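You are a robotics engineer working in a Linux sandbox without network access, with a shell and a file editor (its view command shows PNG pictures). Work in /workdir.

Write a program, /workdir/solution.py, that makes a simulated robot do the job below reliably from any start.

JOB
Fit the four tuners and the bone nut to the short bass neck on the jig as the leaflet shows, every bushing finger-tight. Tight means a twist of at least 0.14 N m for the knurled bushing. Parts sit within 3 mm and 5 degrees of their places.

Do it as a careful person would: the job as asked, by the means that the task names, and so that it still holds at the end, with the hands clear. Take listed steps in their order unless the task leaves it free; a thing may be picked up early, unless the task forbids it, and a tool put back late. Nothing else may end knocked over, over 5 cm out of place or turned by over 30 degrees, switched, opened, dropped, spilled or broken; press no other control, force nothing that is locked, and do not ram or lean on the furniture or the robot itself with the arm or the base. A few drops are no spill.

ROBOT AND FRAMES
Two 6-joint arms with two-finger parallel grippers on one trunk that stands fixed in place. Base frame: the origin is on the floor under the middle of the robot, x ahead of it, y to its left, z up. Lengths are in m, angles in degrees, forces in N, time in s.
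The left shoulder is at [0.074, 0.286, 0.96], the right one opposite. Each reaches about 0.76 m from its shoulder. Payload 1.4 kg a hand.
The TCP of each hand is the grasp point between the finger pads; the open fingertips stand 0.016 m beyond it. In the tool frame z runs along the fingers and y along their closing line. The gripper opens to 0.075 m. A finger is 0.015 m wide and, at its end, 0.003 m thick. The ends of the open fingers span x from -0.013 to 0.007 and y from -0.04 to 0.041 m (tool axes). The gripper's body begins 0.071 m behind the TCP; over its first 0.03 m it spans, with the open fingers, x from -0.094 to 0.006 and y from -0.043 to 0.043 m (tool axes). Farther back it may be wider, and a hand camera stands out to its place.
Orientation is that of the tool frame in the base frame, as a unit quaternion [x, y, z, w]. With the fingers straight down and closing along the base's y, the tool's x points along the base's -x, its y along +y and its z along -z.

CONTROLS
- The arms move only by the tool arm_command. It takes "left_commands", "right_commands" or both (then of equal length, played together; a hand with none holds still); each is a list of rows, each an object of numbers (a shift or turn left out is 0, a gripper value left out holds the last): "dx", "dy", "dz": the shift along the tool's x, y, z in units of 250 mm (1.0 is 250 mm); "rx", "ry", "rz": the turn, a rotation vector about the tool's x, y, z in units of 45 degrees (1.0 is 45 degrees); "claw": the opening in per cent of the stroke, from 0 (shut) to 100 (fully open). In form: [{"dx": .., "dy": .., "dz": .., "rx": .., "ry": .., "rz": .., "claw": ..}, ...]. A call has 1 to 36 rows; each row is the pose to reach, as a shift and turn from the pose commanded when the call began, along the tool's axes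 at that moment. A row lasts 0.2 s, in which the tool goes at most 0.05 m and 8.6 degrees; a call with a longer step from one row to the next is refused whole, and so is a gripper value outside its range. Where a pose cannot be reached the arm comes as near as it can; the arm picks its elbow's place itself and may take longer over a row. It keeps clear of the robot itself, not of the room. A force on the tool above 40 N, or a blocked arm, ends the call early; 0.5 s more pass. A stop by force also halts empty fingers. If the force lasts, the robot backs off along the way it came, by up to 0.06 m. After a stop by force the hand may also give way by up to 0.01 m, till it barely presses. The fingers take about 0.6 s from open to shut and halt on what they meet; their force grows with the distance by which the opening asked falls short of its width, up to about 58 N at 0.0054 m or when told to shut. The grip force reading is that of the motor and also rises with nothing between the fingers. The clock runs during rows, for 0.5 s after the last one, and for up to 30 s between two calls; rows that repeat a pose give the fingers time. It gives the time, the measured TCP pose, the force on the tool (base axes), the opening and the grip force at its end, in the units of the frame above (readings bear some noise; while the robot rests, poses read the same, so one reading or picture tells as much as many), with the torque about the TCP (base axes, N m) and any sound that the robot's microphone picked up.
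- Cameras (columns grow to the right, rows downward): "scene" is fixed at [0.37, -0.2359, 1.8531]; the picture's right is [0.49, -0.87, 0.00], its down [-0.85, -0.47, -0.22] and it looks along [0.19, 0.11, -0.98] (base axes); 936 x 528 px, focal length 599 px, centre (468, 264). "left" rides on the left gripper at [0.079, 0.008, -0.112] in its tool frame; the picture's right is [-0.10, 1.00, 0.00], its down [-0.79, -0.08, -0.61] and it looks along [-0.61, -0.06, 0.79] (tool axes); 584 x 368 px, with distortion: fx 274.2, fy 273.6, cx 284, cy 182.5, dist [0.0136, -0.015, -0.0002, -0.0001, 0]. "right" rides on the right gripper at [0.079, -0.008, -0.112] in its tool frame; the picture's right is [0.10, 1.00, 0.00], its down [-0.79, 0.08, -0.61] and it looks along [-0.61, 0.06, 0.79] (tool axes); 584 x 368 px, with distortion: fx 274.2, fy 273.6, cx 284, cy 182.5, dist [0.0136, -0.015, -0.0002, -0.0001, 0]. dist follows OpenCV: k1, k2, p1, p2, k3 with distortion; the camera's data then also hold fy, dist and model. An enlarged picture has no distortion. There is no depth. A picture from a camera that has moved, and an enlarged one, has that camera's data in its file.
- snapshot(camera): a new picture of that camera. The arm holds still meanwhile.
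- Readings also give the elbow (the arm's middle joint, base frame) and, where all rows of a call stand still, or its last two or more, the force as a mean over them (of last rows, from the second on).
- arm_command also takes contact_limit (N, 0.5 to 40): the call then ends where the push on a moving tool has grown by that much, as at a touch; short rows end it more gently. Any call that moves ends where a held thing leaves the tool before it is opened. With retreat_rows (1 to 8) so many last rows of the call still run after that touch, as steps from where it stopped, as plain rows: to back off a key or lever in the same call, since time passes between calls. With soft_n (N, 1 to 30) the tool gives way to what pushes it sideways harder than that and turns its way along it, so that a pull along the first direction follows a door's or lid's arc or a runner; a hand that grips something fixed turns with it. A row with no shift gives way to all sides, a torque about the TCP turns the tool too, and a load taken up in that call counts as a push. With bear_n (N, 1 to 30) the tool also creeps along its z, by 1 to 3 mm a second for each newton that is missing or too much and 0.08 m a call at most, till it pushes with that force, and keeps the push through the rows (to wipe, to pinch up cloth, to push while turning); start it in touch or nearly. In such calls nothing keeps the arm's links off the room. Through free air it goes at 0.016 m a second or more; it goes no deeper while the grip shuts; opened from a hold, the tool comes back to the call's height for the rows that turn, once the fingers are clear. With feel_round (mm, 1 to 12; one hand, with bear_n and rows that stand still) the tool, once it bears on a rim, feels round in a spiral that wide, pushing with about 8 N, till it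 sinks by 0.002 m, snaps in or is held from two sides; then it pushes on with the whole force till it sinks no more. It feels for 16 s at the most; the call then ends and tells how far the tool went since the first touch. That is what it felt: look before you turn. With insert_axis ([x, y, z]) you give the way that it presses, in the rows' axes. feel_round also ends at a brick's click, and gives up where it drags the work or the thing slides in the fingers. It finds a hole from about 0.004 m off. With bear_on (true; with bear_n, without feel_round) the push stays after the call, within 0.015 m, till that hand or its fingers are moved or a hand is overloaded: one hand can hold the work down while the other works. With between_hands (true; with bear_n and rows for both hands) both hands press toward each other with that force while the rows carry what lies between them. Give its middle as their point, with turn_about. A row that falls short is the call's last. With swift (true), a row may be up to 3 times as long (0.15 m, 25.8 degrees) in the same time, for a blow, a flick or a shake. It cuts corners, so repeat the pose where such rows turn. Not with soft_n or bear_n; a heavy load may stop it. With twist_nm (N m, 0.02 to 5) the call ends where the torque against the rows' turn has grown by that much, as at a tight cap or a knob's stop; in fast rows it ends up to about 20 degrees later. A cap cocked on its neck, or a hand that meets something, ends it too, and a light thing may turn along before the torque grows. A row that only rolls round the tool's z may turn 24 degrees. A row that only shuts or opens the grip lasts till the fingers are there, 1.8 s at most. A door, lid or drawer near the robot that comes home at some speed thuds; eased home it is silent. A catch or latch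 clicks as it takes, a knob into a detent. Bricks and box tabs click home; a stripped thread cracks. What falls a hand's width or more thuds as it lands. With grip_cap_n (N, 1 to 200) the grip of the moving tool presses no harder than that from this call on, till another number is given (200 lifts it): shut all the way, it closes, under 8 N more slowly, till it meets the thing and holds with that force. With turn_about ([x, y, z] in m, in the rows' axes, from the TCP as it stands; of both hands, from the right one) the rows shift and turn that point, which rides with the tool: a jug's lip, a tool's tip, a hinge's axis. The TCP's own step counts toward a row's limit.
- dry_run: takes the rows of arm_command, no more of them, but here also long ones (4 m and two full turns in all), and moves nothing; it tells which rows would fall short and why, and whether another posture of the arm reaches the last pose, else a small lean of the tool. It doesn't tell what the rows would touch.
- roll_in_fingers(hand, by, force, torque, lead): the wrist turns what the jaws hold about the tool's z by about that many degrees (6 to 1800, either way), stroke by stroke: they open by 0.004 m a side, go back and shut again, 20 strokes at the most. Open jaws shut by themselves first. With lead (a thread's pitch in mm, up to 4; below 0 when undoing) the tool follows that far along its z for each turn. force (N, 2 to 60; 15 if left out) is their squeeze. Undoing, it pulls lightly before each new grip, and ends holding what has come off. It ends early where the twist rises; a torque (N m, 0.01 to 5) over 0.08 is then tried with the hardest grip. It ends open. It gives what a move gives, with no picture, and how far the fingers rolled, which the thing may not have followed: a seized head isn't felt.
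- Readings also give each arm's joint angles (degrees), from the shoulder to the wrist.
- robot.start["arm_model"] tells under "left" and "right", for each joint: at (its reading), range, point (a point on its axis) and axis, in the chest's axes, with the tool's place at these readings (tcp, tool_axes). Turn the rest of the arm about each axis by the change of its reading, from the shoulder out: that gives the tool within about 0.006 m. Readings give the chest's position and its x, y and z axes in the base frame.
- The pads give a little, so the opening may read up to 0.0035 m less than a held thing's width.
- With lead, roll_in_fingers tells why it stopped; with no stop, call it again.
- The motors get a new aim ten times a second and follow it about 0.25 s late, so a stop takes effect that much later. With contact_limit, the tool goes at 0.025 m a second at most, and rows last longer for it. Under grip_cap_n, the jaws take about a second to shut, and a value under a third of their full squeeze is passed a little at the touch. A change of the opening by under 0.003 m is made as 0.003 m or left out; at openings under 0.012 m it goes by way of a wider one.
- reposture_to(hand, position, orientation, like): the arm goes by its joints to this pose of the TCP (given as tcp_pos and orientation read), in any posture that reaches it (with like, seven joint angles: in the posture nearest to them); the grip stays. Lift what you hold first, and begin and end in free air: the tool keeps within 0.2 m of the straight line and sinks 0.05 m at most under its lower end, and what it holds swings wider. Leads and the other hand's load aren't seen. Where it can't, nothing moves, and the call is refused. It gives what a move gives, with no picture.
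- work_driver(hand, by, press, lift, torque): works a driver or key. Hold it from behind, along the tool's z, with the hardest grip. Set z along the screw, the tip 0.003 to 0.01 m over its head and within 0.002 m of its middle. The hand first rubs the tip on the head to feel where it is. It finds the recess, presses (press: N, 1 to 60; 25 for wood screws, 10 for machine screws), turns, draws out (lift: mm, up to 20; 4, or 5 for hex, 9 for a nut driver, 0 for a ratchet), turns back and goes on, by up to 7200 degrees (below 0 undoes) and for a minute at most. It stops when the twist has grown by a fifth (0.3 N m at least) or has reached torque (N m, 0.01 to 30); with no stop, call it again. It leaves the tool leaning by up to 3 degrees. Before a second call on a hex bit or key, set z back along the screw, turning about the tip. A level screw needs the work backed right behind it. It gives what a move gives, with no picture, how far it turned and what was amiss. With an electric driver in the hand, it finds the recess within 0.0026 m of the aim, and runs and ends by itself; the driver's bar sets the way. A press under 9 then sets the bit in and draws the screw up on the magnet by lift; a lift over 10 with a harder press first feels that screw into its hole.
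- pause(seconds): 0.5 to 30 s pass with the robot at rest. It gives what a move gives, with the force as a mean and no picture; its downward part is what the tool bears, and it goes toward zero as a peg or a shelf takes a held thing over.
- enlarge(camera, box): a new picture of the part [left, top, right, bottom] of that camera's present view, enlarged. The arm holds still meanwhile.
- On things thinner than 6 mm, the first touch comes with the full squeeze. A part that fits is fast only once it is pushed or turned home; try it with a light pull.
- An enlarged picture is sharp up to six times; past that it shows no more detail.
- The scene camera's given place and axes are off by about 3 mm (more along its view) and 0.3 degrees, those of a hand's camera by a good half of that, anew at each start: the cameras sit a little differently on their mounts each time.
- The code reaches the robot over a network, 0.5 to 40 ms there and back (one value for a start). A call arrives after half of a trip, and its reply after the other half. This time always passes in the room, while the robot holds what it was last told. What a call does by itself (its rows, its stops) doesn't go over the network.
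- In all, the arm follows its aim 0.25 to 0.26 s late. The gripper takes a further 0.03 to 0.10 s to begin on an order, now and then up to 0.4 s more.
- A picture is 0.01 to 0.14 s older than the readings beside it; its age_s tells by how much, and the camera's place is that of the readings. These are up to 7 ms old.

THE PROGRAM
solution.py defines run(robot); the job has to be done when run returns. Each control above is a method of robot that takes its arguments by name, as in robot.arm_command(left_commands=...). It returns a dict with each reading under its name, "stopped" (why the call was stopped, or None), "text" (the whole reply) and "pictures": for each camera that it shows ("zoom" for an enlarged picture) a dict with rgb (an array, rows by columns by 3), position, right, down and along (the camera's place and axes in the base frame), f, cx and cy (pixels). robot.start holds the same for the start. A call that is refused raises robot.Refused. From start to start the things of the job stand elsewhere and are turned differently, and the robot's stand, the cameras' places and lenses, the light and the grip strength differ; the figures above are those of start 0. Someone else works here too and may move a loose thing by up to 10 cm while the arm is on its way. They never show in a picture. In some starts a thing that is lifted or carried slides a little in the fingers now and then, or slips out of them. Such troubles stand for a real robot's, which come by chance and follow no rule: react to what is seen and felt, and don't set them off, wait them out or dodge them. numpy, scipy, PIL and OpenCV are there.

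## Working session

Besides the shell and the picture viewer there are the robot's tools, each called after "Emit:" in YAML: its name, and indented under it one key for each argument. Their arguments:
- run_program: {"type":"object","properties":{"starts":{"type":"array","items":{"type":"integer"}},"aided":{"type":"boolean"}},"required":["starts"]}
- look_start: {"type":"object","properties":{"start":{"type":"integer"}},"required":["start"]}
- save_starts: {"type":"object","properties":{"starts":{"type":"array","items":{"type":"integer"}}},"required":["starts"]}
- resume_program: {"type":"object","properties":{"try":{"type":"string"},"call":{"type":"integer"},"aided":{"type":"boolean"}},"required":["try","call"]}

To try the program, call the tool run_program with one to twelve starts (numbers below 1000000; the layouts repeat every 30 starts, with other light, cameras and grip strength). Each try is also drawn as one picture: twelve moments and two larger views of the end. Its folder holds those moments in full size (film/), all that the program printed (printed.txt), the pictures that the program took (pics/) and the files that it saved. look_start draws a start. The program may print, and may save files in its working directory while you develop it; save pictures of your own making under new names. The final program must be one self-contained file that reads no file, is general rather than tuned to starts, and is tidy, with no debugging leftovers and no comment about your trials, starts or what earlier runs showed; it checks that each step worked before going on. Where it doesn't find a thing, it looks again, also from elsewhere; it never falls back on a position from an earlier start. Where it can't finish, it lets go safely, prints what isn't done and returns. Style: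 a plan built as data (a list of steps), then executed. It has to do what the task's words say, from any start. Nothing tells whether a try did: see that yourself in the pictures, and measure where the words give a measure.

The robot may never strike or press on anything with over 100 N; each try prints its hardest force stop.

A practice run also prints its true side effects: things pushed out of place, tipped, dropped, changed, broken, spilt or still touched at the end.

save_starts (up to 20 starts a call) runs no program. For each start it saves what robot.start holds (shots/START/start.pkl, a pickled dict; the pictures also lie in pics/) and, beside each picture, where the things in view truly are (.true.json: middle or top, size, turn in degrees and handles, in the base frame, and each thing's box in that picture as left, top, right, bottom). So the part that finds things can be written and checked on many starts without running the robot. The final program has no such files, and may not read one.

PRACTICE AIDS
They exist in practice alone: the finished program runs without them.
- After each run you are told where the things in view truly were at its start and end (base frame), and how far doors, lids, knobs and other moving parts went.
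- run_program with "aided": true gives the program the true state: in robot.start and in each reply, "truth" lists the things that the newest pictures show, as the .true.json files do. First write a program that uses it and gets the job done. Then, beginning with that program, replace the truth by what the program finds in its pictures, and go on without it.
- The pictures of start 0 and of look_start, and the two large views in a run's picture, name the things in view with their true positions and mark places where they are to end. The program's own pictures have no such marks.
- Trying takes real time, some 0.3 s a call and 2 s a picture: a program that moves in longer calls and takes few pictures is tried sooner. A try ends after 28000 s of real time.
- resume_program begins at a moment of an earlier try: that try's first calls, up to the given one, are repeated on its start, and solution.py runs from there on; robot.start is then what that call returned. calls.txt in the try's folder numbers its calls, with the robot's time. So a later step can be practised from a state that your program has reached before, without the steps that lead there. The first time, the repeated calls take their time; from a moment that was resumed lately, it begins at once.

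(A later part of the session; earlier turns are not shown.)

```bash
cd /workdir; wc -l src/*; cat src/00_head.py src/10_shapes.py
```

```text
   93 src/00_head.py
  222 src/10_shapes.py
  260 src/20_vision.py
  300 src/30_arm.py
  205 src/40_cell.py
  156 src/50_grips.py
  148 src/60_moves.py
  120 src/65_neck.py
  167 src/70_rings.py
   47 src/90_plan.py
 1718 total
"""Fits four tuners, their washers and bushings, and the bone nut to a bass neck on its jig.

The parts are found by laying edge models over the pictures.  The same models tell where the
hands truly are, and a filter learns from this how the arms depart from their readings.
The jig stands too far off for an upright hand, so the hands work leaning forward.
"""
import collections
import contextlib
import dataclasses
import functools
import itertools

import cv2
import numpy as np
from scipy.spatial import ConvexHull, cKDTree
from scipy.spatial.transform import Rotation

MM = 0.001
DEG = np.pi / 180
BENCH = 0.74


class Setback(Exception):
    """A step did not do what it should."""


class Halt(Setback):
    """A move was ended early."""


# ---------------------------------------------------------------- poses (4 x 4 matrices)

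def shift(x=0.0, y=0.0, z=0.0):
    pose = np.eye(4)
    pose[:3, 3] = x, y, z
    return pose


def turn(axis, degrees):
    i, j = {"x": (1, 2), "y": (2, 0), "z": (0, 1)}[axis]
    pose = np.eye(4)
    pose[i, i] = pose[j, j] = np.cos(degrees * DEG)
    pose[j, i] = np.sin(degrees * DEG)
    pose[i, j] = -pose[j, i]
    return pose


def inverse(pose):
    out = np.eye(4)
    out[:3, :3] = pose[:3, :3].T
    out[:3, 3] = -pose[:3, :3].T @ pose[:3, 3]
    return out


def apply(pose, points):
    return np.asarray(points, float) @ pose[:3, :3].T + pose[:3, 3]


def motion(twist, pivot):
    """The move that turns by twist[3:] about the pivot and shifts by twist[:3]; one for each twist."""
    pose = np.tile(np.eye(4), twist.shape[:-1] + (1, 1))
    pose[..., :3, :3] = Rotation.from_rotvec(twist[..., 3:]).as_matrix()
    pose[..., :3, 3] = twist[..., :3] + pivot - pose[..., :3, :3] @ pivot
    return pose


def gap(pose, other):
    """The shift and the rotation vector, in base axes, that lead from other to pose."""
    spin = Rotation.from_matrix(pose[:3, :3] @ other[:3, :3].T).as_rotvec()
    return np.r_[pose[:3, 3] - other[:3, 3], spin]


def heading(pose):
    return np.arctan2(pose[1, 0], pose[0, 0]) / DEG


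def slant(pose):
    return np.arccos(np.clip(pose[2, 2], -1, 1)) / DEG


def wrap(degrees, period=360):
    return (degrees + period / 2) % period - period / 2


def standing(x, y, yaw=0.0, height=0.0):
    return shift(x, y, BENCH + height) @ turn("z", yaw)


def spread(xy, z, tilt, yaw):
    """Standard deviations of a pose, from millimetres and degrees."""
    return np.array([xy * MM, xy * MM, z * MM, tilt * DEG, tilt * DEG, yaw * DEG]) + 1e-7


# ---------------------------------------------------------------- shapes (in mm)

WALL, WOOD, CHERRY, CORK = (150, 135, 105), (175, 143, 97), (170, 110, 60), (160, 110, 62)
MAPLE, ROSEWOOD, WALNUT = (212, 160, 66), (62, 50, 50), (95, 62, 48)
BLACK, GRAPHITE, SLATE, SHADOW = (28, 28, 28), (35, 35, 35), (55, 58, 60), (55, 35, 18)
BONE, STEEL, BRASS, BRONZE, MIRROR = (240, 235, 212), (185, 178, 162), (235, 190, 50), (150, 95, 20), None


class Solid:
    """A convex piece of a thing: its face planes, its edges, points on its skin and its colour.

    traced tells which edges are looked for in pictures: "all", "upper" or "none".
    """

    def __init__(self, corners, colour, traced="all"):
        corners = np.asarray(corners, float) * MM
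        hull = ConvexHull(corners)
        self.planes, face = np.unique(np.round(hull.equations, 7), axis=0, return_inverse=True)
        self.corners, self.colour = corners[hull.vertices], colour
        self.triangles = corners[hull.simplices]
        ends, faces = [], []
        for i, simplex in enumerate(hull.simplices):
            for k, j in enumerate(hull.neighbors[i]):
                underneath = min(self.planes[face[i], 2], self.planes[face[j], 2]) < -0.9
                wanted = traced == "all" or (traced == "upper" and not underneath)
                if i < j and face[i] != face[j] and wanted:
                    a, b = corners[np.delete(simplex, k)]
                    cuts = np.linspace(a, b, int(np.linalg.norm(b - a) / 0.02) + 2)
                    ends += zip(cuts, cuts[1:])
                    faces += [(face[i], face[j])] * (len(cuts) - 1)
        self.ends, self.faces = np.reshape(ends, (-1, 2, 3)), np.array(faces, int).reshape(-1, 2)
        normals = self.planes[self.faces, :3]
        self.sharp = (normals[:, 0] * normals[:, 1]).sum(1) < 0.5

    @functools.lru_cache(None)
    def skin(self, spacing):
        points = [self.corners]
        for triangle in self.triangles:
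            tip = np.linalg.norm(np.roll(triangle, 1, 0) - np.roll(triangle, -1, 0), axis=1).argmin()
            a, b, c = np.roll(triangle, -tip, 0)
            length = max(np.linalg.norm(b - a), np.linalg.norm(c - a))
            for share in np.linspace(0, 1, int(length / spacing) + 2)[1:]:
                count = int(share * np.linalg.norm(c - b) / spacing) + 2
                points.append(np.linspace(a + share * (b - a), a + share * (c - a), count))
        points = np.concatenate(points)
        return points[np.unique(np.round(points / (0.7 * spacing)), axis=0, return_index=True)[1]]


def prism(outline, low, high, colour, traced="all"):
    return Solid([(x, y, z) for x, y in outline for z in (low, high)], colour, traced)


def box(xs, ys, zs, colour, traced="all"):
    return Solid(list(itertools.product(xs, ys, zs)), colour, traced)


def lathe(profile, colour, x=0.0, y=0.0, sides=24, traced="all"):
    """A round piece with an upright axis, from (diameter, height) pairs."""
    angles = np.arange(sides) * 2 * np.pi / sides
    return Solid([(x + d / 2 * np.cos(a), y + d / 2 * np.sin(a), z)
                  for d, z in profile for a in angles], colour, traced)


def spot(diameter, z, colour, x=0.0, y=0.0, sides=24):
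    return lathe([(diameter, z), (diameter, z + 0.06)], colour, x, y, sides)


PITCH = 45.0
BOARD, RIM, CORK_TOP = 18.0, 25.0, 24.0
CASE, THREAD_TOP, POST_TOP = 14.0, 38.0, 52.0
HEAD_BACK, HEAD_FACE, SLOT_FLOOR, FRETBOARD = 8.0, 22.0, 24.0, 29.0
NECK_AXIS, SLOT, NECK_END = -12.0, -180.0, -554.5
RIDGE, SEAT_PITCH, WASHER_THICK, BUSHING_HIGH, NUT_HIGH = 15.0, 48.0, 2.0, 9.0, 10.5


def half_width(y):
    return 19.0 + 9.0 * (y - SLOT) / (NECK_END - SLOT)


def jig_shape():
    """The origin is on the bench under the first pocket; the pockets follow along -y."""
    solids = [box((-52.2, 62.6), (40.0, -569.2), (0, BOARD), CHERRY),
              box((-47.0, 23.0), (-490.0, -549.5), (BOARD, CORK_TOP), CORK)]
    for x, y in itertools.product((-40.7, 50.6), (28.1, -560.3)):
        solids.append(lathe([(7.4, BOARD), (4.4, BOARD + 1.5)], STEEL, x, y, 12))
    for y in -PITCH * np.arange(4):
        high = (BOARD, RIM)
        solids.append(box((-19.5, -16.0), (y - 17.4, y + 17.4), high, SLATE))
        for side in (-1, 1):
            solids.append(box((-19.5, 19.5), (y + side * 13.5, y + side * 17.4), high, SLATE))
            solids.append(box((16.0, 19.5), (y + side * 5.5, y + side * 17.4), high, SLATE))
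    return solids


def neck_shape():
    """The origin is under the first hole, level with the back of the heel."""
    def strip(start, end):
        return [(NECK_AXIS + side * half_width(y), y) for y in (start, end) for side in (-1, 1)]

    head = [(17.8, 23.8), (13.8, 27.8), (-15.9, 27.8), (-46.0, -9.9), (-52.0, -124.8),
            (-31.0, -172.0), (7.0, -172.0), (17.8, -150.0)]
    back = [(NECK_AXIS + half_width(y) * np.cos(a), y, SLOT_FLOOR - 22 * np.sin(a))
            for y in (-172.0, -470.0) for a in np.linspace(0, np.pi, 9)]
    solids = [prism(head, HEAD_BACK, HEAD_FACE, MAPLE, "upper"),
              prism(strip(SLOT - 3, NECK_END), SLOT_FLOOR, FRETBOARD, ROSEWOOD),
              prism(strip(SLOT + 3, SLOT + 8), SLOT_FLOOR, FRETBOARD, ROSEWOOD),
              Solid(back, MAPLE, "none"),
              prism(strip(-470.0, NECK_END), 0, SLOT_FLOOR, MAPLE, "none")]
    solids += [spot(13.0, HEAD_FACE, SHADOW, 0, -PITCH * i) for i in range(4)]
    frets = SLOT - 583.2 * (1 - 0.5 ** (np.arange(18) / 12))
    solids += [spot(5.5, FRETBOARD, BONE, NECK_AXIS, frets[i - 1:i + 1].mean(), 12)
               for i in (3, 5, 7, 9, 12, 15, 17)]
    return solids


def tuner_shape(dull):
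    """The origin is under the post; the key points along x.  The lid shines, but for a dull margin."""
    def rounded(*corners):
        return [(sx * (15.0 - a), sy * (12.9 - b), z) for sx in (-1, 1) for sy in (-1, 1) for a, b, z in corners]

    key = [(x, side * y) for x, y in ((30.6, 5.9), (44.3, 14.7), (55.0, 9.8)) for side in (-1, 1)]
    return [Solid(rounded((2, 2, 0), (0, 2, 2), (2, 0, 2), (0, 2, CASE - 1.3), (2, 0, CASE - 1.3)), MIRROR),
            Solid(rounded((dull, 2, CASE - 1.3), (2, dull, CASE - 1.3), (2, 2, CASE)), (225, 222, 212)),
            prism(key, 8.2, 11.7, STEEL, "upper"), box((15, 31), (-2.2, 2.2), (7.8, 12), STEEL, "none"),
            lathe([(11.8, CASE), (11.8, THREAD_TOP - 1.5), (9, THREAD_TOP)], MIRROR),
            lathe([(9, THREAD_TOP), (9, POST_TOP - 2.5), (6.2, POST_TOP)], MIRROR),
            spot(6.2, POST_TOP, STEEL, sides=16)]


def rest_shape():
    """The origin is on the bench under the first washer; the others follow along -y."""
    return [box((-21.8, 21.8), (24.5, -224.5), (0, 6), WALNUT),
            box((-3, 3), (21, -165), (6, RIDGE), WALNUT, "none"),
            box((-7, 7), (-186, -210), (6, 11), WALNUT, "none")]


def ring_shape(outer, high, colour):
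    return [lathe([(outer - 1.6, 0), (outer, 0.8), (outer, high - 0.6), (outer - 1, high - 0.1)], colour, sides=32)]


def finger_shape(side):
    """In tool axes, with the pad at y = 0; from its end back to the slide."""
    sections = [[(x, side * y, z) for x in (back, 6.0) for y in (0, thick)]
                for back, thick, z in ((-5.9, 2.9, 14.3), (-26.2, 7.5, -12.3), (-50.0, 26.1, -58.2))]
    return [Solid(sections[0] + sections[1], BLACK), Solid(sections[1] + sections[2], BLACK)]


SHAPES = {
    "jig": jig_shape(),
    "neck": neck_shape(),
    "tuner": tuner_shape(0.1),
    "tuner from above": tuner_shape(1.7),
    "rest": rest_shape(),
    "washer": ring_shape(24, WASHER_THICK, GRAPHITE) + [spot(13.3, WASHER_THICK, WALNUT)],
    "bushing": ring_shape(20.3, BUSHING_HIGH, BRONZE) + [spot(19.8, BUSHING_HIGH - 0.1, BRASS),
                                                         spot(13.6, BUSHING_HIGH, (85, 62, 35))],
    "nut": [box((-19, 19), (-2.4, 2.4), (0, NUT_HIGH), BONE)],
    "bench": [box((-500, 700), (-1500, 1500), (-30, 0), WOOD, "none")],
    "rear": [box((85, 400), (-1200, 600), (0, 250), WALL, "none")],
    "side": [box((-170, 400), (-600, 0), (0, 105), WALL, "none"),
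             box((-170, 400), (-600, -90), (0, 200), WALL, "none")],
    "finger+": finger_shape(1),
    "finger-": finger_shape(-1),
    "palm": [box((-94, 6), (-48, 48), (-101, -58), BLACK, "none"),
             box((-76, -12), (-32, 32), (-200, -101), BLACK, "none")],
    "camera": [box((62, 96), (-25, 25), (-132, -100), BLACK, "none"),
               box((-12, 70), (-6, 6), (-135, -112), BLACK, "none")],
}


class Thing:
    """A shape at a pose."""

    def __init__(self, kind, pose):
        self.kind, self.pose, self.solids = kind, pose, SHAPES[kind]

    @property
    def place(self):
        return self.pose[:3, 3]

    def moved(self, move):
        return Thing(self.kind, move @ self.pose)

    def skin(self, spacing=0.004):
        return apply(self.pose, np.concatenate([solid.skin(spacing) for solid in self.solids]))


GROUND = Thing("bench", standing(0.6, 0))


def hand_parts(pose, width):
    return [Thing("finger+", pose @ shift(y=width / 2)), Thing("finger-", pose @ shift(y=-width / 2)),
            Thing("palm", pose)]


@functools.lru_cache(None)
def hand_skin(width):
    parts = hand_parts(np.eye(4), width) + [Thing("camera", np.eye(4))]
    return np.concatenate([part.skin(0.003 if "finger" in part.kind else 0.008) for part in parts])


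class Relief:
    """How high the things stand over each square millimetre of the bench, with a margin round them."""

    CORNER, SIZE = np.array([0.0, -0.9]), np.array([1000, 1800])

    def __init__(self, things, margin):
        heights = np.zeros(self.SIZE, np.float32)
        solids = [apply(thing.pose, solid.corners) for thing in things for solid in thing.solids]
        for corners in sorted(solids, key=lambda corners: corners[:, 2].max()):
            outline = cv2.convexHull(self.cells(corners)[:, ::-1].copy())
            cv2.fillConvexPoly(heights, outline, float(corners[:, 2].max() - BENCH))
        disc = cv2.getStructuringElement(cv2.MORPH_ELLIPSE, (2 * round(margin / MM) + 1,) * 2)
        self.heights = cv2.dilate(heights, disc)

    def cells(self, points):
        return np.clip(np.round((points[:, :2] - self.CORNER) / MM), 0, self.SIZE - 1).astype(np.int32)

    def headroom(self, points):
        return (points[:, 2] - BENCH - self.heights[tuple(self.cells(points).T)]).min()
```

```bash
cd /workdir; cat src/20_vision.py
```

```text
# ---------------------------------------------------------------- laying shapes over pictures

class View:
    """A picture with its camera; the pose's axes are the picture's right, down and along."""

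    def __init__(self, picture):
        self.rgb = np.ascontiguousarray(picture["rgb"], np.uint8)
        self.size = np.array(self.rgb.shape[1::-1])
        self.focal = np.array([picture["f"], picture.get("fy", picture["f"])], float)
        self.centre = np.array([picture["cx"], picture["cy"]], float)
        self.bend = np.asarray(picture.get("dist", (0, 0)), float)[:2]
        self.pose = np.eye(4)
        axes = np.stack([picture["right"], picture["down"], picture["along"]], 1)
        self.pose[:3, :3] = Rotation.from_matrix(axes).as_matrix()
        self.pose[:3, 3] = picture["position"]
        self.blurred = {}

    def swell(self, flat):
        r2 = np.minimum((flat ** 2).sum(-1, keepdims=True), 2.0)
        return 1 + r2 * (self.bend[0] + r2 * self.bend[1])

    def depth(self, points):
        return (points - self.pose[:3, 3]) @ self.pose[:3, 2]

    def project(self, points):
        local = (np.asarray(points, float) - self.pose[:3, 3]) @ self.pose[:3, :3]
        flat = local[..., :2] / np.maximum(local[..., 2:], 1e-3)
        return flat * self.swell(flat) * self.focal + self.centre

    def rays(self, pixels):
        flat = (np.asarray(pixels, float) - self.centre) / self.focal
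        flat = flat / self.swell(flat / self.swell(flat))
        return flat @ self.pose[:3, :2].T + self.pose[:3, 2]

    def shows(self, pixels, border=0):
        return ((pixels > border) & (pixels < self.size - border)).all(-1)

    def gain(self):
        """The factors that bring the bench top, which most of the work area shows, to its own colour."""
        level = np.stack(np.meshgrid(np.linspace(0.4, 0.8, 40), np.linspace(-0.5, 0.4, 80), BENCH), -1)
        pixels = self.project(level.reshape(-1, 3))
        seen = self.colours(pixels[None], 2.0)[0, self.shows(pixels)]
        return np.float32(WOOD) / np.median(seen, axis=0).clip(20) if len(seen) else 1.0

    def colours(self, pixels, blur):
        if blur not in self.blurred:
            self.blurred[blur] = cv2.GaussianBlur(self.rgb, (0, 0), blur)
        return cv2.remap(self.blurred[blur], (pixels - 0.5).astype(np.float32), None,
                         cv2.INTER_LINEAR, borderMode=cv2.BORDER_REPLICATE).astype(np.float32)


def cast(view, things, pixels):
    """What each pixel should show: its depth, the solid's number and its colour (nan: a mirror)."""
    rays = view.rays(pixels)
    depth, owner = np.full(len(rays), 9.0), np.full(len(rays), -1)
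    colour = np.tile(np.array(WALL, float), (len(rays), 1))
    number = -1
    for thing in things:
        eye, local = apply(inverse(thing.pose), view.pose[:3, 3]), rays @ thing.pose[:3, :3]
        for solid in thing.solids:
            number += 1
            corners = apply(thing.pose, solid.corners)
            ahead = view.depth(corners) > 0.01
            if not ahead.any():
                continue
            near = np.arange(len(rays))
            if ahead.all():
                outline = view.project(corners)
                near = near[((pixels > outline.min(0) - 2) & (pixels < outline.max(0) + 2)).all(1)]
            if not len(near):
                continue
            slope = local[near] @ solid.planes[:, :3].T + 1e-12
            meets = -(solid.planes[:, :3] @ eye + solid.planes[:, 3]) / slope
            entries = np.where(slope < 0, meets, -9.0)
            face, entry = entries.argmax(1), entries.max(1)
            hit = (entry < np.where(slope > 0, meets, 9.0).min(1)) & (entry > 0) & (entry < depth[near])
            upward = solid.planes[face[hit], :3] @ thing.pose[2, :3]
            near = near[hit]
            depth[near], owner[near] = entry[hit], number
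            shade = (0.65 + 0.35 * upward)[:, None]
            colour[near] = shade * solid.colour if solid.colour else np.nan
    return depth, owner, colour


class Edges:
    """Points on the visible edges of some things, with the change of colour expected at each."""

    def __init__(self, view, things, others, spacing=4.0):
        ends, owners, number = [np.zeros((0, 2, 3))], [np.zeros((0, 2), int)], -1
        for k, thing in enumerate(things):
            eye = apply(inverse(thing.pose), view.pose[:3, 3])
            for solid in thing.solids:
                number += 1
                if len(solid.ends):
                    front = (solid.planes[:, :3] @ eye + solid.planes[:, 3] > 0)[solid.faces].sum(1)
                    seen = (front == 1) | ((front == 2) & solid.sharp)
                    ends.append(apply(thing.pose, solid.ends[seen]))
                    owners.append(np.tile([number, k], (seen.sum(), 1)))
        ends, owners = np.concatenate(ends), np.concatenate(owners)
        pixels = view.project(ends)
        keep = (view.depth(ends) > 0.02).all(1) & view.shows(pixels.mean(1), -0.3 * view.size[0])
        ends, owners, run = ends[keep], owners[keep], pixels[keep, 1] - pixels[keep, 0]
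        lengths = np.linalg.norm(run, axis=1) + 1e-9
        marks = np.arange(spacing / 2, lengths.sum(), max(spacing, lengths.sum() / 2500))
        piece = np.searchsorted(lengths.cumsum(), marks)
        share = (lengths.cumsum()[piece] - marks) / lengths[piece]
        points = ends[piece, 1] + share[:, None] * (ends[piece, 0] - ends[piece, 1])
        normals = (run[piece] / lengths[piece, None])[:, ::-1] * [1, -1]
        pixels = view.project(points)
        sides = np.concatenate([pixels + 1.2 * normals, pixels - 1.2 * normals])
        depth, owner, colour = (np.array(np.split(a, 2)) for a in cast(view, things + others, sides))
        own, mirror = owner == owners[piece, 0], np.isnan(colour[..., 0]).any(0)
        hidden = (~own & (depth < view.depth(points) - 0.004 - 3 * view.depth(points) ** 2
                          / view.focal[0] / np.abs(view.pose[2, 3] - points[:, 2]).clip(0.02))).any(0)
        contrast = np.nan_to_num(colour[0] - colour[1])
        strength = np.linalg.norm(contrast, axis=1)
        keep = (view.shows(pixels, 4) & own.any(0) & ~hidden
                & np.where(mirror, ~np.isnan(colour[..., 0]).all(0), strength > 25))
        self.view, self.points, self.normals = view, points[keep], normals[keep]
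        self.contrast = (contrast / (strength[:, None] + 1e-9))[keep]
        self.mirror, self.thing = mirror[keep], owners[piece, 1][keep]

    def response(self, change):
        """How well changes of colour (edges by trials by 3) match what is expected, 0 to 1."""
        signed = np.einsum("ijk,ik->ij", change, self.contrast)
        value = np.where(self.mirror[:, None], 0.7 * np.linalg.norm(change, axis=2), signed)
        return value.clip(0) / (np.abs(value) + 12)

    def scores(self, moves, blur):
        """The mean match of the edges after each of the moves."""
        scores = []
        for some in np.array_split(moves, len(moves) // 400 + 1):
            points = np.einsum("kab,ib->ika", some[:, :3, :3], self.points) + some[:, :3, 3]
            pixels, step = self.view.project(points), blur * self.normals[:, None]
            change = self.view.colours(pixels + step, blur) - self.view.colours(pixels - step, blur)
            scores.append((self.response(0.5 * change) * self.view.shows(pixels)).mean(0))
        return np.concatenate(scores)

    def offsets(self, move, reach):
        """How far along its normal each edge is found, and how clearly."""
        steps = np.arange(-reach - 2, reach + 2.01, 0.5)
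        pixels = self.view.project(apply(move, self.points))[:, None] + steps[:, None] * self.normals[:, None]
        along = 1.5 * self.normals[:, None, ::-1] * [1, -1]
        profile = sum(self.view.colours(pixels + k * along, 0.7) for k in (-1, 0, 1)) / 3
        match, steps = self.response((profile[:, 3:] - profile[:, :-3]) / 1.5), steps[:-3] + 0.75
        left, middle, right = match[:, :-2], match[:, 1:-1], match[:, 2:]
        peaks = np.where((middle >= left) & (middle > right), middle, 0)
        best = (peaks * np.exp(-0.5 * (steps[1:-1] / reach) ** 2)).argmax(1)
        a, b, c = (m[np.arange(len(best)), best] for m in (left, middle, right))
        found = steps[1:-1][best] + 0.25 * ((a - c) / np.minimum(a - 2 * b + c, -1e-6)).clip(-2, 2)
        return found, (2.5 * peaks[np.arange(len(best)), best] - 0.25).clip(0, 1)

    def jacobian(self, move, pivot):
        points = apply(move, self.points)
        here = self.view.project(points)
        slope = np.stack([((self.view.project(points + 1e-5 * axis) - here) * self.normals).sum(1)
                          for axis in np.eye(3)], 1) / 1e-5
        return np.hstack([slope, np.cross(points - pivot, slope)])


class Fit:
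    """The move that lays some things over pictures of them, and how well it does.

    sigma holds the move to what is likely; information is what the pictures tell about it,
    and quality the share of the expected edges that is seen.
    """

    def __init__(self, views, things, others, pivot, sigma, reaches=(6, 3, 1.5), start=None):
        self.move = np.eye(4) if start is None else start
        self.information, self.quality, self.count = np.zeros((6, 6)), 0.0, 0
        self.shares = np.zeros((2, len(things)))
        prior = np.diag(np.asarray(sigma) ** -2.0) if np.ndim(sigma) == 1 else np.linalg.inv(sigma)
        for reach in reaches:
            moved = [thing.moved(self.move) for thing in things]
            sets = [e for e in (Edges(view, moved, others) for view in views) if len(e.points)]
            if not sets:
                return
            base = inverse(self.move)
            for _ in range(3):
                since, centre = self.move @ base, apply(self.move, pivot)
                found, clear = map(np.concatenate, zip(*(e.offsets(since, reach) for e in sets)))
                jacobian = np.concatenate([e.jacobian(since, centre) for e in sets])
                so_far, step = gap(self.move @ shift(*pivot), shift(*pivot)), np.zeros(6)
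                for width in (reach, 0.6 * reach, 0.4 * reach + 0.2):
                    weight = clear / (1 + ((found - jacobian @ step) / width) ** 2) ** 2
                    self.information = jacobian.T @ (jacobian * weight[:, None]) / (2 + reach) ** 2
                    pull = jacobian.T @ (weight * found) / (2 + reach) ** 2
                    step = np.linalg.solve(self.information + prior, pull - prior @ so_far)
                self.move = motion(step, centre) @ self.move
        seen = clear * np.exp(-0.5 * ((found - jacobian @ step) / 1.2) ** 2)
        owner = np.concatenate([e.thing for e in sets])
        self.shares = np.array([np.bincount(owner, w, len(things)) for w in (seen, None)])
        self.quality, self.count = seen.mean(), len(seen)


def best_fit(views, things, others, pivot, sigma, moves, blur=2.0, tries=3):
    """Tries the moves on the first view and refines the best few that differ."""
    edges = Edges(views[0], things, others)
    if len(edges.points) < 10:
        return Fit(views, things, others, pivot, sigma)
    edges = Edges(views[0], things, others, 4.0 * max(1, len(edges.points) / 250))
    scores, fits = edges.scores(moves, blur), []
    probes = edges.points[::len(edges.points) // 6 + 1]
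    places = views[0].project(np.einsum("kab,ib->kia", moves[:, :3, :3], probes) + moves[:, None, :3, 3])
    for _ in range(tries):
        best = scores.argmax()
        if fits and scores[best] < 0.75 * top:
            break
        top = top if fits else scores[best]
        fits.append(Fit(views, things, others, pivot, sigma, (3 * blur, 2 * blur, 3, 1.5), moves[best]))
        scores[np.linalg.norm(places - places[best], axis=2).mean(1) < 3 * blur] = -1
    most = max(fit.count for fit in fits) + 1
    return max(fits, key=lambda fit: fit.quality * min(1, fit.count / most / 0.7))


def grid(pivot, axes, spans, steps):
    """Moves along and about the given axes: spans and steps hold three shifts and three turns."""
    ranges = [np.arange(-round(span / step), round(span / step) + 1) * step if span else [0.0]
              for span, step in zip(spans, steps)]
    twists = np.stack(np.meshgrid(*ranges), -1).reshape(-1, 2, 3) @ axes.T
    return motion(twists.reshape(-1, 6), pivot)


def scatter(pivot, sigma, count=600):
    """Moves of a likely size, the first of them none at all."""
    return motion(np.random.default_rng(0).normal(size=(count, 6)) * sigma * np.linspace(0, 2, count)[:, None] ** 0.5, pivot)


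def slopes(picture, hue, low, high):
    """Which way a map grows in that hue between two levels, with strong edges counting alike."""
    grey = np.clip((picture @ np.float32(hue) - low) / (high - low), 0.1, 0.9).astype(np.float32)
    slope = np.stack(np.gradient(cv2.GaussianBlur(grey, (0, 0), 1.2)), -1)
    return slope / (np.linalg.norm(slope, axis=2, keepdims=True) + 0.15)


def likely_poses(view, model, top, hue, yaws, region, step=0.0015):
    """Where and how turned a thing, lying as the model does, best matches the picture."""
    corners = apply(model.pose, np.concatenate([solid.corners for solid in model.solids]))
    radius = int(min(np.linalg.norm(corners[:, :2], axis=1).max(), 0.2) / step) + 4
    size = (np.subtract(region[1], region[0]) / step).astype(int) + 1
    x, y = np.meshgrid(*(region[0][i] + step * np.arange(-radius, size[i] + radius) for i in (0, 1)),
                       indexing="ij")
    level = np.stack([x, y, np.full_like(x, BENCH + top * MM)], -1)
    shown = view.shows(view.project(level), 2) & (view.depth(level) > 0.02)
    eye = View({"rgb": np.zeros((2 * radius + 1,) * 2 + (3,)), "f": 5 / step, "cx": radius, "cy": radius,
                "position": (0, 0, level[0, 0, 2] + 5), "right": (0, 1, 0), "down": (1, 0, 0),
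                "along": (0, 0, -1)})
    drawn = cast(eye, [model, Thing("bench", standing(0, 0))], np.indices(eye.size).T.reshape(-1, 2))[2]
    drawn = np.where(np.isnan(drawn), STEEL, drawn).reshape(eye.rgb.shape).astype(np.float32)
    low, high = np.dot(WOOD, hue), (drawn @ hue).max()
    field = slopes(view.colours(view.project(level), 0.7) * view.gain(), hue, low, high) * shown[..., None]
    best, best_yaw = np.full(size, -1.0), np.zeros(size)
    for yaw in yaws:
        spin = cv2.getRotationMatrix2D((radius, radius), float(yaw), 1)
        pattern = slopes(cv2.warpAffine(drawn, spin, drawn.shape[:2], borderValue=WOOD), hue, low, high)
        score = cv2.matchTemplate(field, pattern, cv2.TM_CCORR) / (pattern ** 2).sum()
        best_yaw[score > best], best = yaw, np.maximum(score, best)
    peaks = np.argwhere((best >= cv2.dilate(best, np.ones((9, 9)))) & (best > 0.25))
    return [(shift(*(region[0] + step * peak)) @ turn("z", best_yaw[tuple(peak)]) @ model.pose,
             best[tuple(peak)]) for peak in peaks[np.argsort(-best[tuple(peaks.T)])]]
```

```bash
cd /workdir; cat src/30_arm.py
```

```text
# ---------------------------------------------------------------- the arms (joints in degrees)

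UPPER_ARM, FOREARM, CRANK, WRIST, HAND, TCP_OFFSET = 0.264, 0.2522, 13.76, 0.0739, 0.1664, 0.044
LIMITS = np.array([[-148, -88, CRANK + 6, -88, 2, -118], [173, 118, 175, 88, 178, 118]])
FOLDED = np.array([-80.0, -20, 115, 70, 90, 0])
STIFFNESS = np.array([80.0, 80, 80, 10, 10, 10]) * DEG
BACKLASH = np.array([0.11, 0.06, 0.01, 0.02, 0.09, 0.05])
SCATTER = np.array([0.12, 0.22, 0.4, 0.25, 0.15, 0.14])
LEAST_STEP = np.array([0.15, 0.45, 0.5, 0.2, 0.15, 0.15])
JOINT_SETS = [np.flatnonzero(chosen) for chosen in itertools.product((0, 1), repeat=6)][1:]
TRIMS = 14
STROKE = 0.075
PAD = np.array([2.0, 0.0, 10.3]) * MM
NO_LOAD = (0.0, (0, 0, 0))

# What the filter learns: joint offsets, the shoulder's pose, two link lengths, the give of three
# joints under gravity, and a rest that holds only near the present posture.
ERROR_START = np.r_[np.zeros(14), 0.07, 0.0, 0.2, np.zeros(6)]
ERROR_SPREAD = np.r_[1.2, 0.8, 0.8, 1.2, 2.5, 2.5, spread(7, 2, 0.5, 0.1), 1.5 * MM, 1.5 * MM,
                     0.04, 0.1, 0.2, spread(0.8, 0.8, 0.17, 0.17)]
LOCAL = slice(17, 23)


def shoulder(side):
    return np.array([0.06, -0.3 * side, 0.96])


def chain(side, q, longer=(0.0, 0.0)):
    """The tool's pose, and each joint's axis with a point on it; side is 1 for the right arm."""
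    swing = shift(*shoulder(side)) @ turn("z", side * q[0])
    pitches = np.array([q[1], q[1] + q[2] - CRANK, q[1] + q[2] + q[3]]) * DEG
    lengths = np.array([UPPER_ARM + longer[0], FOREARM + longer[1], WRIST])
    local = np.zeros((6, 3))
    local[2:5, 0], local[2:5, 2] = (lengths * np.sin(pitches)).cumsum(), (lengths * np.cos(pitches)).cumsum()
    local[1:, 0] += 0.02
    local[5] = local[4]
    wrist = swing @ shift(*local[4]) @ turn("y", pitches[2] / DEG) @ turn("x", side * (q[4] - 90))
    axes = np.array([(0, 0, side), *[swing[:3, 1]] * 3, side * wrist[:3, 0], side * wrist[:3, 2]])
    return wrist @ turn("z", side * q[5]) @ shift(TCP_OFFSET, 0, HAND), axes, apply(swing, local)


def joints_for(side, pose):
    """The joint angles for a pose of the tool; the elbow comes out straight where it is too far."""
    wrist = apply(pose, (-TCP_OFFSET, 0, -HAND)) - shoulder(side)
    swing = np.arctan2(wrist[1], wrist[0]) / DEG
    local = turn("z", -swing) @ pose
    across, pitch = np.arcsin(np.clip(-local[1, 2], -1, 1)), np.arctan2(local[0, 2], local[2, 2]) % (2 * np.pi)
    roll = heading(turn("x", -across / DEG) @ turn("y", -pitch / DEG) @ local)
    out, up = np.hypot(*wrist[:2]) - 0.02 - WRIST * np.sin(pitch), wrist[2] - WRIST * np.cos(pitch)
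    bend = np.arccos(np.clip((out ** 2 + up ** 2 - UPPER_ARM ** 2 - FOREARM ** 2)
                             / (2 * UPPER_ARM * FOREARM), -1, 1))
    lift = np.arctan2(out, up) - np.arctan2(FOREARM * np.sin(bend), UPPER_ARM + FOREARM * np.cos(bend))
    return np.array([side * swing, lift / DEG, bend / DEG + CRANK, (pitch - lift - bend) / DEG - CRANK,
                     side * across / DEG + 90, side * roll])


def jacobian(side, q, point):
    """The shift of a point in the base frame, and the turn, for one degree of each joint."""
    _, axes, points = chain(side, q)
    return np.vstack([np.cross(axes, point - points).T, axes.T]) * DEG


def gravity(side, q, load=NO_LOAD):
    """The torques on the joints from the arm's own weight, and from a load (kg, place in tool axes)."""
    tool, axes, points = chain(side, q)
    places = np.vstack([points[2:5], apply(tool, [(-0.041, 0, -0.11), load[1]])])
    lever = places[:, None] - points
    torques = 9.81 * (axes[:, 1] * lever[..., 0] - axes[:, 0] * lever[..., 1])
    carried = np.arange(6) <= np.array([[1], [2], [3], [5]])
    return np.array([1.1, 0.68, 0.22, 1.0]) @ (torques[:4] * carried), load[0] * torques[4]


def room(q):
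    """How many degrees the joints keep from their limits."""
    return min((q - LIMITS[0]).min(), (LIMITS[1] - q).min())


class Arm:
    """One arm: where it truly is, and moves that allow for its friction.

    q holds the joints' readings and aim what they were last told; after a halt that is known only
    roughly, and the arm is adrift.  pose() gives the hand's place
    among the things, as learned from pictures.
    """

    def __init__(self, robot, name):
        self.robot, self.name, self.side = robot, name, 1 if name == "right" else -1
        self.errors, self.doubt = ERROR_START.copy(), np.diag(ERROR_SPREAD ** 2)
        self.q = self.aim = self.mount = self.held = self.grip = self.taken_from = self.held_width = None
        self.play, self.bias, self.bias_doubt = np.zeros(6), np.zeros(6), np.full(6, 0.01)
        self.load, self.adrift = NO_LOAD, True
        self.read(robot.start)
        self.last_seen_at = self.q

    def read(self, reply):
        q = np.delete(reply[self.name + "_joint angles"], 2)
        tool = chain(self.side, q)[0]
        slope = jacobian(self.side, q, tool[:3, 3])[:3]
        q = q + slope.T @ np.linalg.solve(slope @ slope.T + 1.2e-5 * np.eye(3),
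                                          reply[self.name + "_tcp_pos"] - tool[:3, 3])
        if self.q is not None:
            step = q - self.q
            self.play = np.clip(self.play - step * (np.abs(step) > 0.07), -BACKLASH, BACKLASH)
        self.q, self.width = q, reply[self.name + "_grip_width"]
        self.force, self.moment = (np.array(reply[self.name + key]) for key in ("_ft_force", "_moment"))
        if self.held:
            self.held.pose = self.pose() @ self.grip

    # ---- where the hand is

    def pose(self, q=None, errors=None):
        q, errors = self.q if q is None else q, self.errors if errors is None else errors
        bent = q + errors[:6] + self.play
        bent[1:4] += errors[14:17] * sum(gravity(self.side, q, self.load))[1:4]
        tool = motion(errors[6:12], shoulder(self.side)) @ chain(self.side, bent, errors[12:14])[0]
        return motion(errors[LOCAL], tool[:3, 3]) @ tool

    def solve(self, pose, rounds=3):
        """The readings at which the hand is at that pose."""
        q = joints_for(self.side, pose)
        for _ in range(rounds):
            q = joints_for(self.side, chain(self.side, q)[0] @ inverse(self.pose(q)) @ pose)
        return q

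    def eye(self):
        """The camera's pose, how it depends on the errors, and its covariance."""
        fade = np.ones(len(self.errors))
        fade[LOCAL] = np.exp(-np.sqrt(np.sum((self.q - self.last_seen_at) ** 2) + 9) / 50)
        self.last_seen_at = self.q
        self.errors = ERROR_START + fade * (self.errors - ERROR_START)
        self.doubt = self.doubt * np.outer(fade, fade) + np.diag((1 - fade ** 2) * ERROR_SPREAD ** 2)
        eye = self.pose() @ self.mount
        slope = np.stack([gap(self.pose(errors=self.errors + 0.01 * step) @ self.mount, eye) / (0.01 * step.sum())
                          for step in np.diag(ERROR_SPREAD)], 1)
        return eye, slope, slope @ self.doubt @ slope.T

    def learn(self, slope, miss, information):
        """Takes in how far the camera was found from where it was thought to be."""
        noise = slope @ self.doubt @ slope.T + np.diag(spread(0.25, 0.25, 0.05, 0.05) ** 2)
        gain = self.doubt @ slope.T @ information @ np.linalg.inv(noise @ information + np.eye(6))
        self.errors = self.errors + gain @ miss
        self.doubt = self.doubt - gain @ slope @ self.doubt
        if self.held:
            self.held.pose = self.pose() @ self.grip

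    def hold(self, part, mass, middle=(0, 0, 0)):
        """Notes that the fingers have shut on a part, which has brought it to their middle."""
        self.held, self.grip = part, inverse(self.pose()) @ part.pose
        self.taken_from, self.held_width = part.pose, self.width
        self.grip[1, 3] -= apply(self.grip, middle)[1]
        self.load = (mass, apply(self.grip, middle))
        part.pose = self.pose() @ self.grip

    def holding(self):
        return self.held is not None and self.width > max(0.5 * self.held_width, self.held_width - 0.005)

    # ---- moves

    def aim_for(self, q, way):
        """What to tell the joints so that they come to rest at q, each going the given way or not at all."""
        own, load = gravity(self.side, q, self.load)
        torque = np.abs(own + load)
        ahead = np.array([0.22, 0.25, 0.6, 0.42, 0.6, 0.5]) + np.array([0, 0.085, 0, 0.42, 0.4, 0]) * torque
        behind = np.array([0.22, 0.0, 0.82, 0.35, 0.6, 0.5]) + np.array([0, 0.148, 0, 0.62, 0.4, 0]) * torque
        return q + self.bias - load / STIFFNESS + (ahead - behind) / 2 + way * (ahead + behind) / 2

    def send(self, aims, width=None, hold=2, pace=1.0, wait=0, **options):
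        """Goes through the aims, in as many rows as the limits of a row ask for."""
        poses, last = [chain(self.side, self.aim)[0]] * (1 + wait), self.aim
        for aim in aims:
            aim = np.clip(aim, *LIMITS)
            for count in itertools.count(1):
                steps = [chain(self.side, q)[0] for q in np.linspace(last, aim, count + 1)]
                gaps = np.array([gap(b, a) for a, b in zip(steps, steps[1:])]).reshape(-1, 2, 3)
                if (np.linalg.norm(gaps, axis=2) < pace * np.array([0.049, 8.4 * DEG])).all():
                    break
            poses, last = poses + steps[1:], aim
        poses += poses[-1:] * hold
        self.aim = last
        for first in range(0, len(poses) - 1, 36):
            rows = []
            for pose in poses[first + 1:first + 37]:
                twist = gap(inverse(poses[first]) @ pose, np.eye(4)) / np.repeat([0.25, 45 * DEG], 3)
                rows.append(dict(zip(("dx", "dy", "dz", "rx", "ry", "rz"), twist.tolist())))
                if width is not None:
                    rows[-1]["claw"] = float(np.clip(100 * width / STROKE, 0, 100))
            reply = self.robot.arm_command(**{self.name + "_commands": rows}, **options)
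            self.read(reply)
            if reply["stopped"]:
                self.aim, self.adrift = self.q, True
                raise Halt(f"the {self.name} arm was stopped: {reply['stopped']}")

    def reposture(self, q):
        """Goes to a posture by the robot's own means, after which its aim is known again."""
        tool = chain(self.side, q)[0]
        self.read(self.robot.reposture_to(
            hand=self.name, position=tool[:3, 3].tolist(), like=np.insert(q, 2, 0).tolist(),
            orientation=Rotation.from_matrix(tool[:3, :3]).as_quat().tolist()))
        self.aim, self.adrift = np.array(q, float), False

    def find_aim(self):
        """Ends being adrift; the hand has to be in free air."""
        if self.adrift:
            self.reposture(np.clip(self.aim_for(self.q, 0), LIMITS[0] + 1, LIMITS[1] - 1))

    def aims_along(self, path):
        aims = []
        for start, end in zip([self.q] + list(path), path):
            way = np.sign(end - start) * (np.abs(end - start) > 0.12)
            if np.abs(end - start).max() > 12:
                aims.append(self.aim_for(start + (end - start) * 3 / np.abs(end - start).max(), way))
            if way.any():
                aims.append(self.aim_for(end, way))
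        return aims

    def follow(self, path, **options):
        """Goes through the postures of a path."""
        self.send(self.aims_along(path), **options)

    def line(self, target, pace=0.4, **options):
        """Goes straight to a pose."""
        start = self.pose()
        way = gap(target, start)
        count = int(max(np.linalg.norm(way[:3]) / 0.015, np.linalg.norm(way[3:]) / (6 * DEG))) + 1
        self.follow([self.solve(motion(way * share, start[:3, 3]) @ start)
                     for share in np.arange(1, count + 1) / count], pace=pace, **options)

    def slope(self, point=PAD, q=None):
        """How a point of the hand shifts, and the hand turns, for one degree of each joint."""
        q = self.q if q is None else q
        return jacobian(self.side, q, apply(chain(self.side, q)[0], point))

    def lifted(self, q, height, joints=(1, 3)):
        """The posture with the pads that much higher, by the shoulder and the wrist alone."""
        q, goal = np.array(q, float), apply(chain(self.side, q)[0], PAD) + (0, 0, height)
        rows = slice(2 if len(joints) == 1 else 0, 3)
        for _ in range(3):
            miss = goal - apply(chain(self.side, q)[0], PAD)
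            q[list(joints)] += np.linalg.lstsq(self.slope(PAD, q)[rows, joints], miss[rows], rcond=None)[0]
        return q

    def rise(self, height, **options):
        """Goes straight up or down, while the joints that land least exactly stay stuck."""
        count = int(abs(height) / 0.012) + 1
        self.follow([self.lifted(self.q, height * (i + 1) / count) for i in range(count)], **options)

    def press(self, depth, push=0.0):
        """Lowers the hand by the shoulder alone, which then pushes as if to go further by push."""
        way = np.eye(6)[1]
        self.send([self.aim_for(self.q, 0)] + [self.aim_for(self.lifted(self.q, -share * (depth + push), (1,)), way)
                                               for share in np.linspace(0, 1, 5)])

    def step(self, change):
        """Turns some joints a little and leaves the others stuck."""
        way, start = np.sign(change), self.q
        goal = start + (self.play + change + way * BACKLASH) * np.abs(way)
        aim = self.aim_for(goal, way)
        further = way * (way * (self.aim - aim) + 0.18).clip(0)
        self.send([aim + further])
        moved = way * (self.q - start) > 0.1
        gain = moved * self.bias_doubt / (self.bias_doubt + SCATTER ** 2)
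        self.bias += gain * (goal + further - self.q).clip(-2, 2)
        self.bias_doubt = (1 - gain) * self.bias_doubt + 0.02 * SCATTER ** 2

    def miss(self, target, point, hover=None):
        """How far a point of the hand is from its target, and how the joints change that.

        With hover, the hand should stand that much higher, on the arc along which press() goes.
        """
        miss, slope = gap(target @ shift(*point), self.pose() @ shift(*point)), self.slope(point)
        if hover is None:
            return miss, slope
        shear = np.eye(6)
        shear[:, 2] = -slope[:, 1] / slope[2, 1]
        shear[2, 2] = 1
        return shear @ miss + hover * np.eye(6)[2], shear @ slope

    def settle(self, target, tolerance, point=PAD, hover=None, tries=TRIMS):
        """Trims the hand's pose, by the joints that land most exactly and ever less strictly.

        It tells how many steps that took.
        """
        for steps in range(tries):
            miss, slope = self.miss(target, point, hover)
            miss, slope = miss / tolerance, slope / tolerance[:, None]
            if np.abs(miss).max() < max(1, 0.7 + 0.1 * steps):
                return steps
            options = []
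            for joints in JOINT_SETS:
                some, change = slope[:, joints], np.zeros(6)
                change[joints] = np.linalg.solve(some.T @ some + 0.02 * np.eye(len(joints)), some.T @ miss)
                change[joints] = np.copysign(np.abs(change).clip(LEAST_STEP, 6), change)[joints]
                rest = np.abs(miss - slope @ change)
                options.append((4 * np.sum((rest - 0.5).clip(0) ** 2) + 0.3 * rest @ rest
                                + 0.15 * np.sum((some * SCATTER[joints]) ** 2), change))
            self.step(min(options, key=lambda option: option[0])[1])
        return tries

    def fingers(self, width, hold=3, **options):
        self.send([self.aim], width, hold, **options)
```

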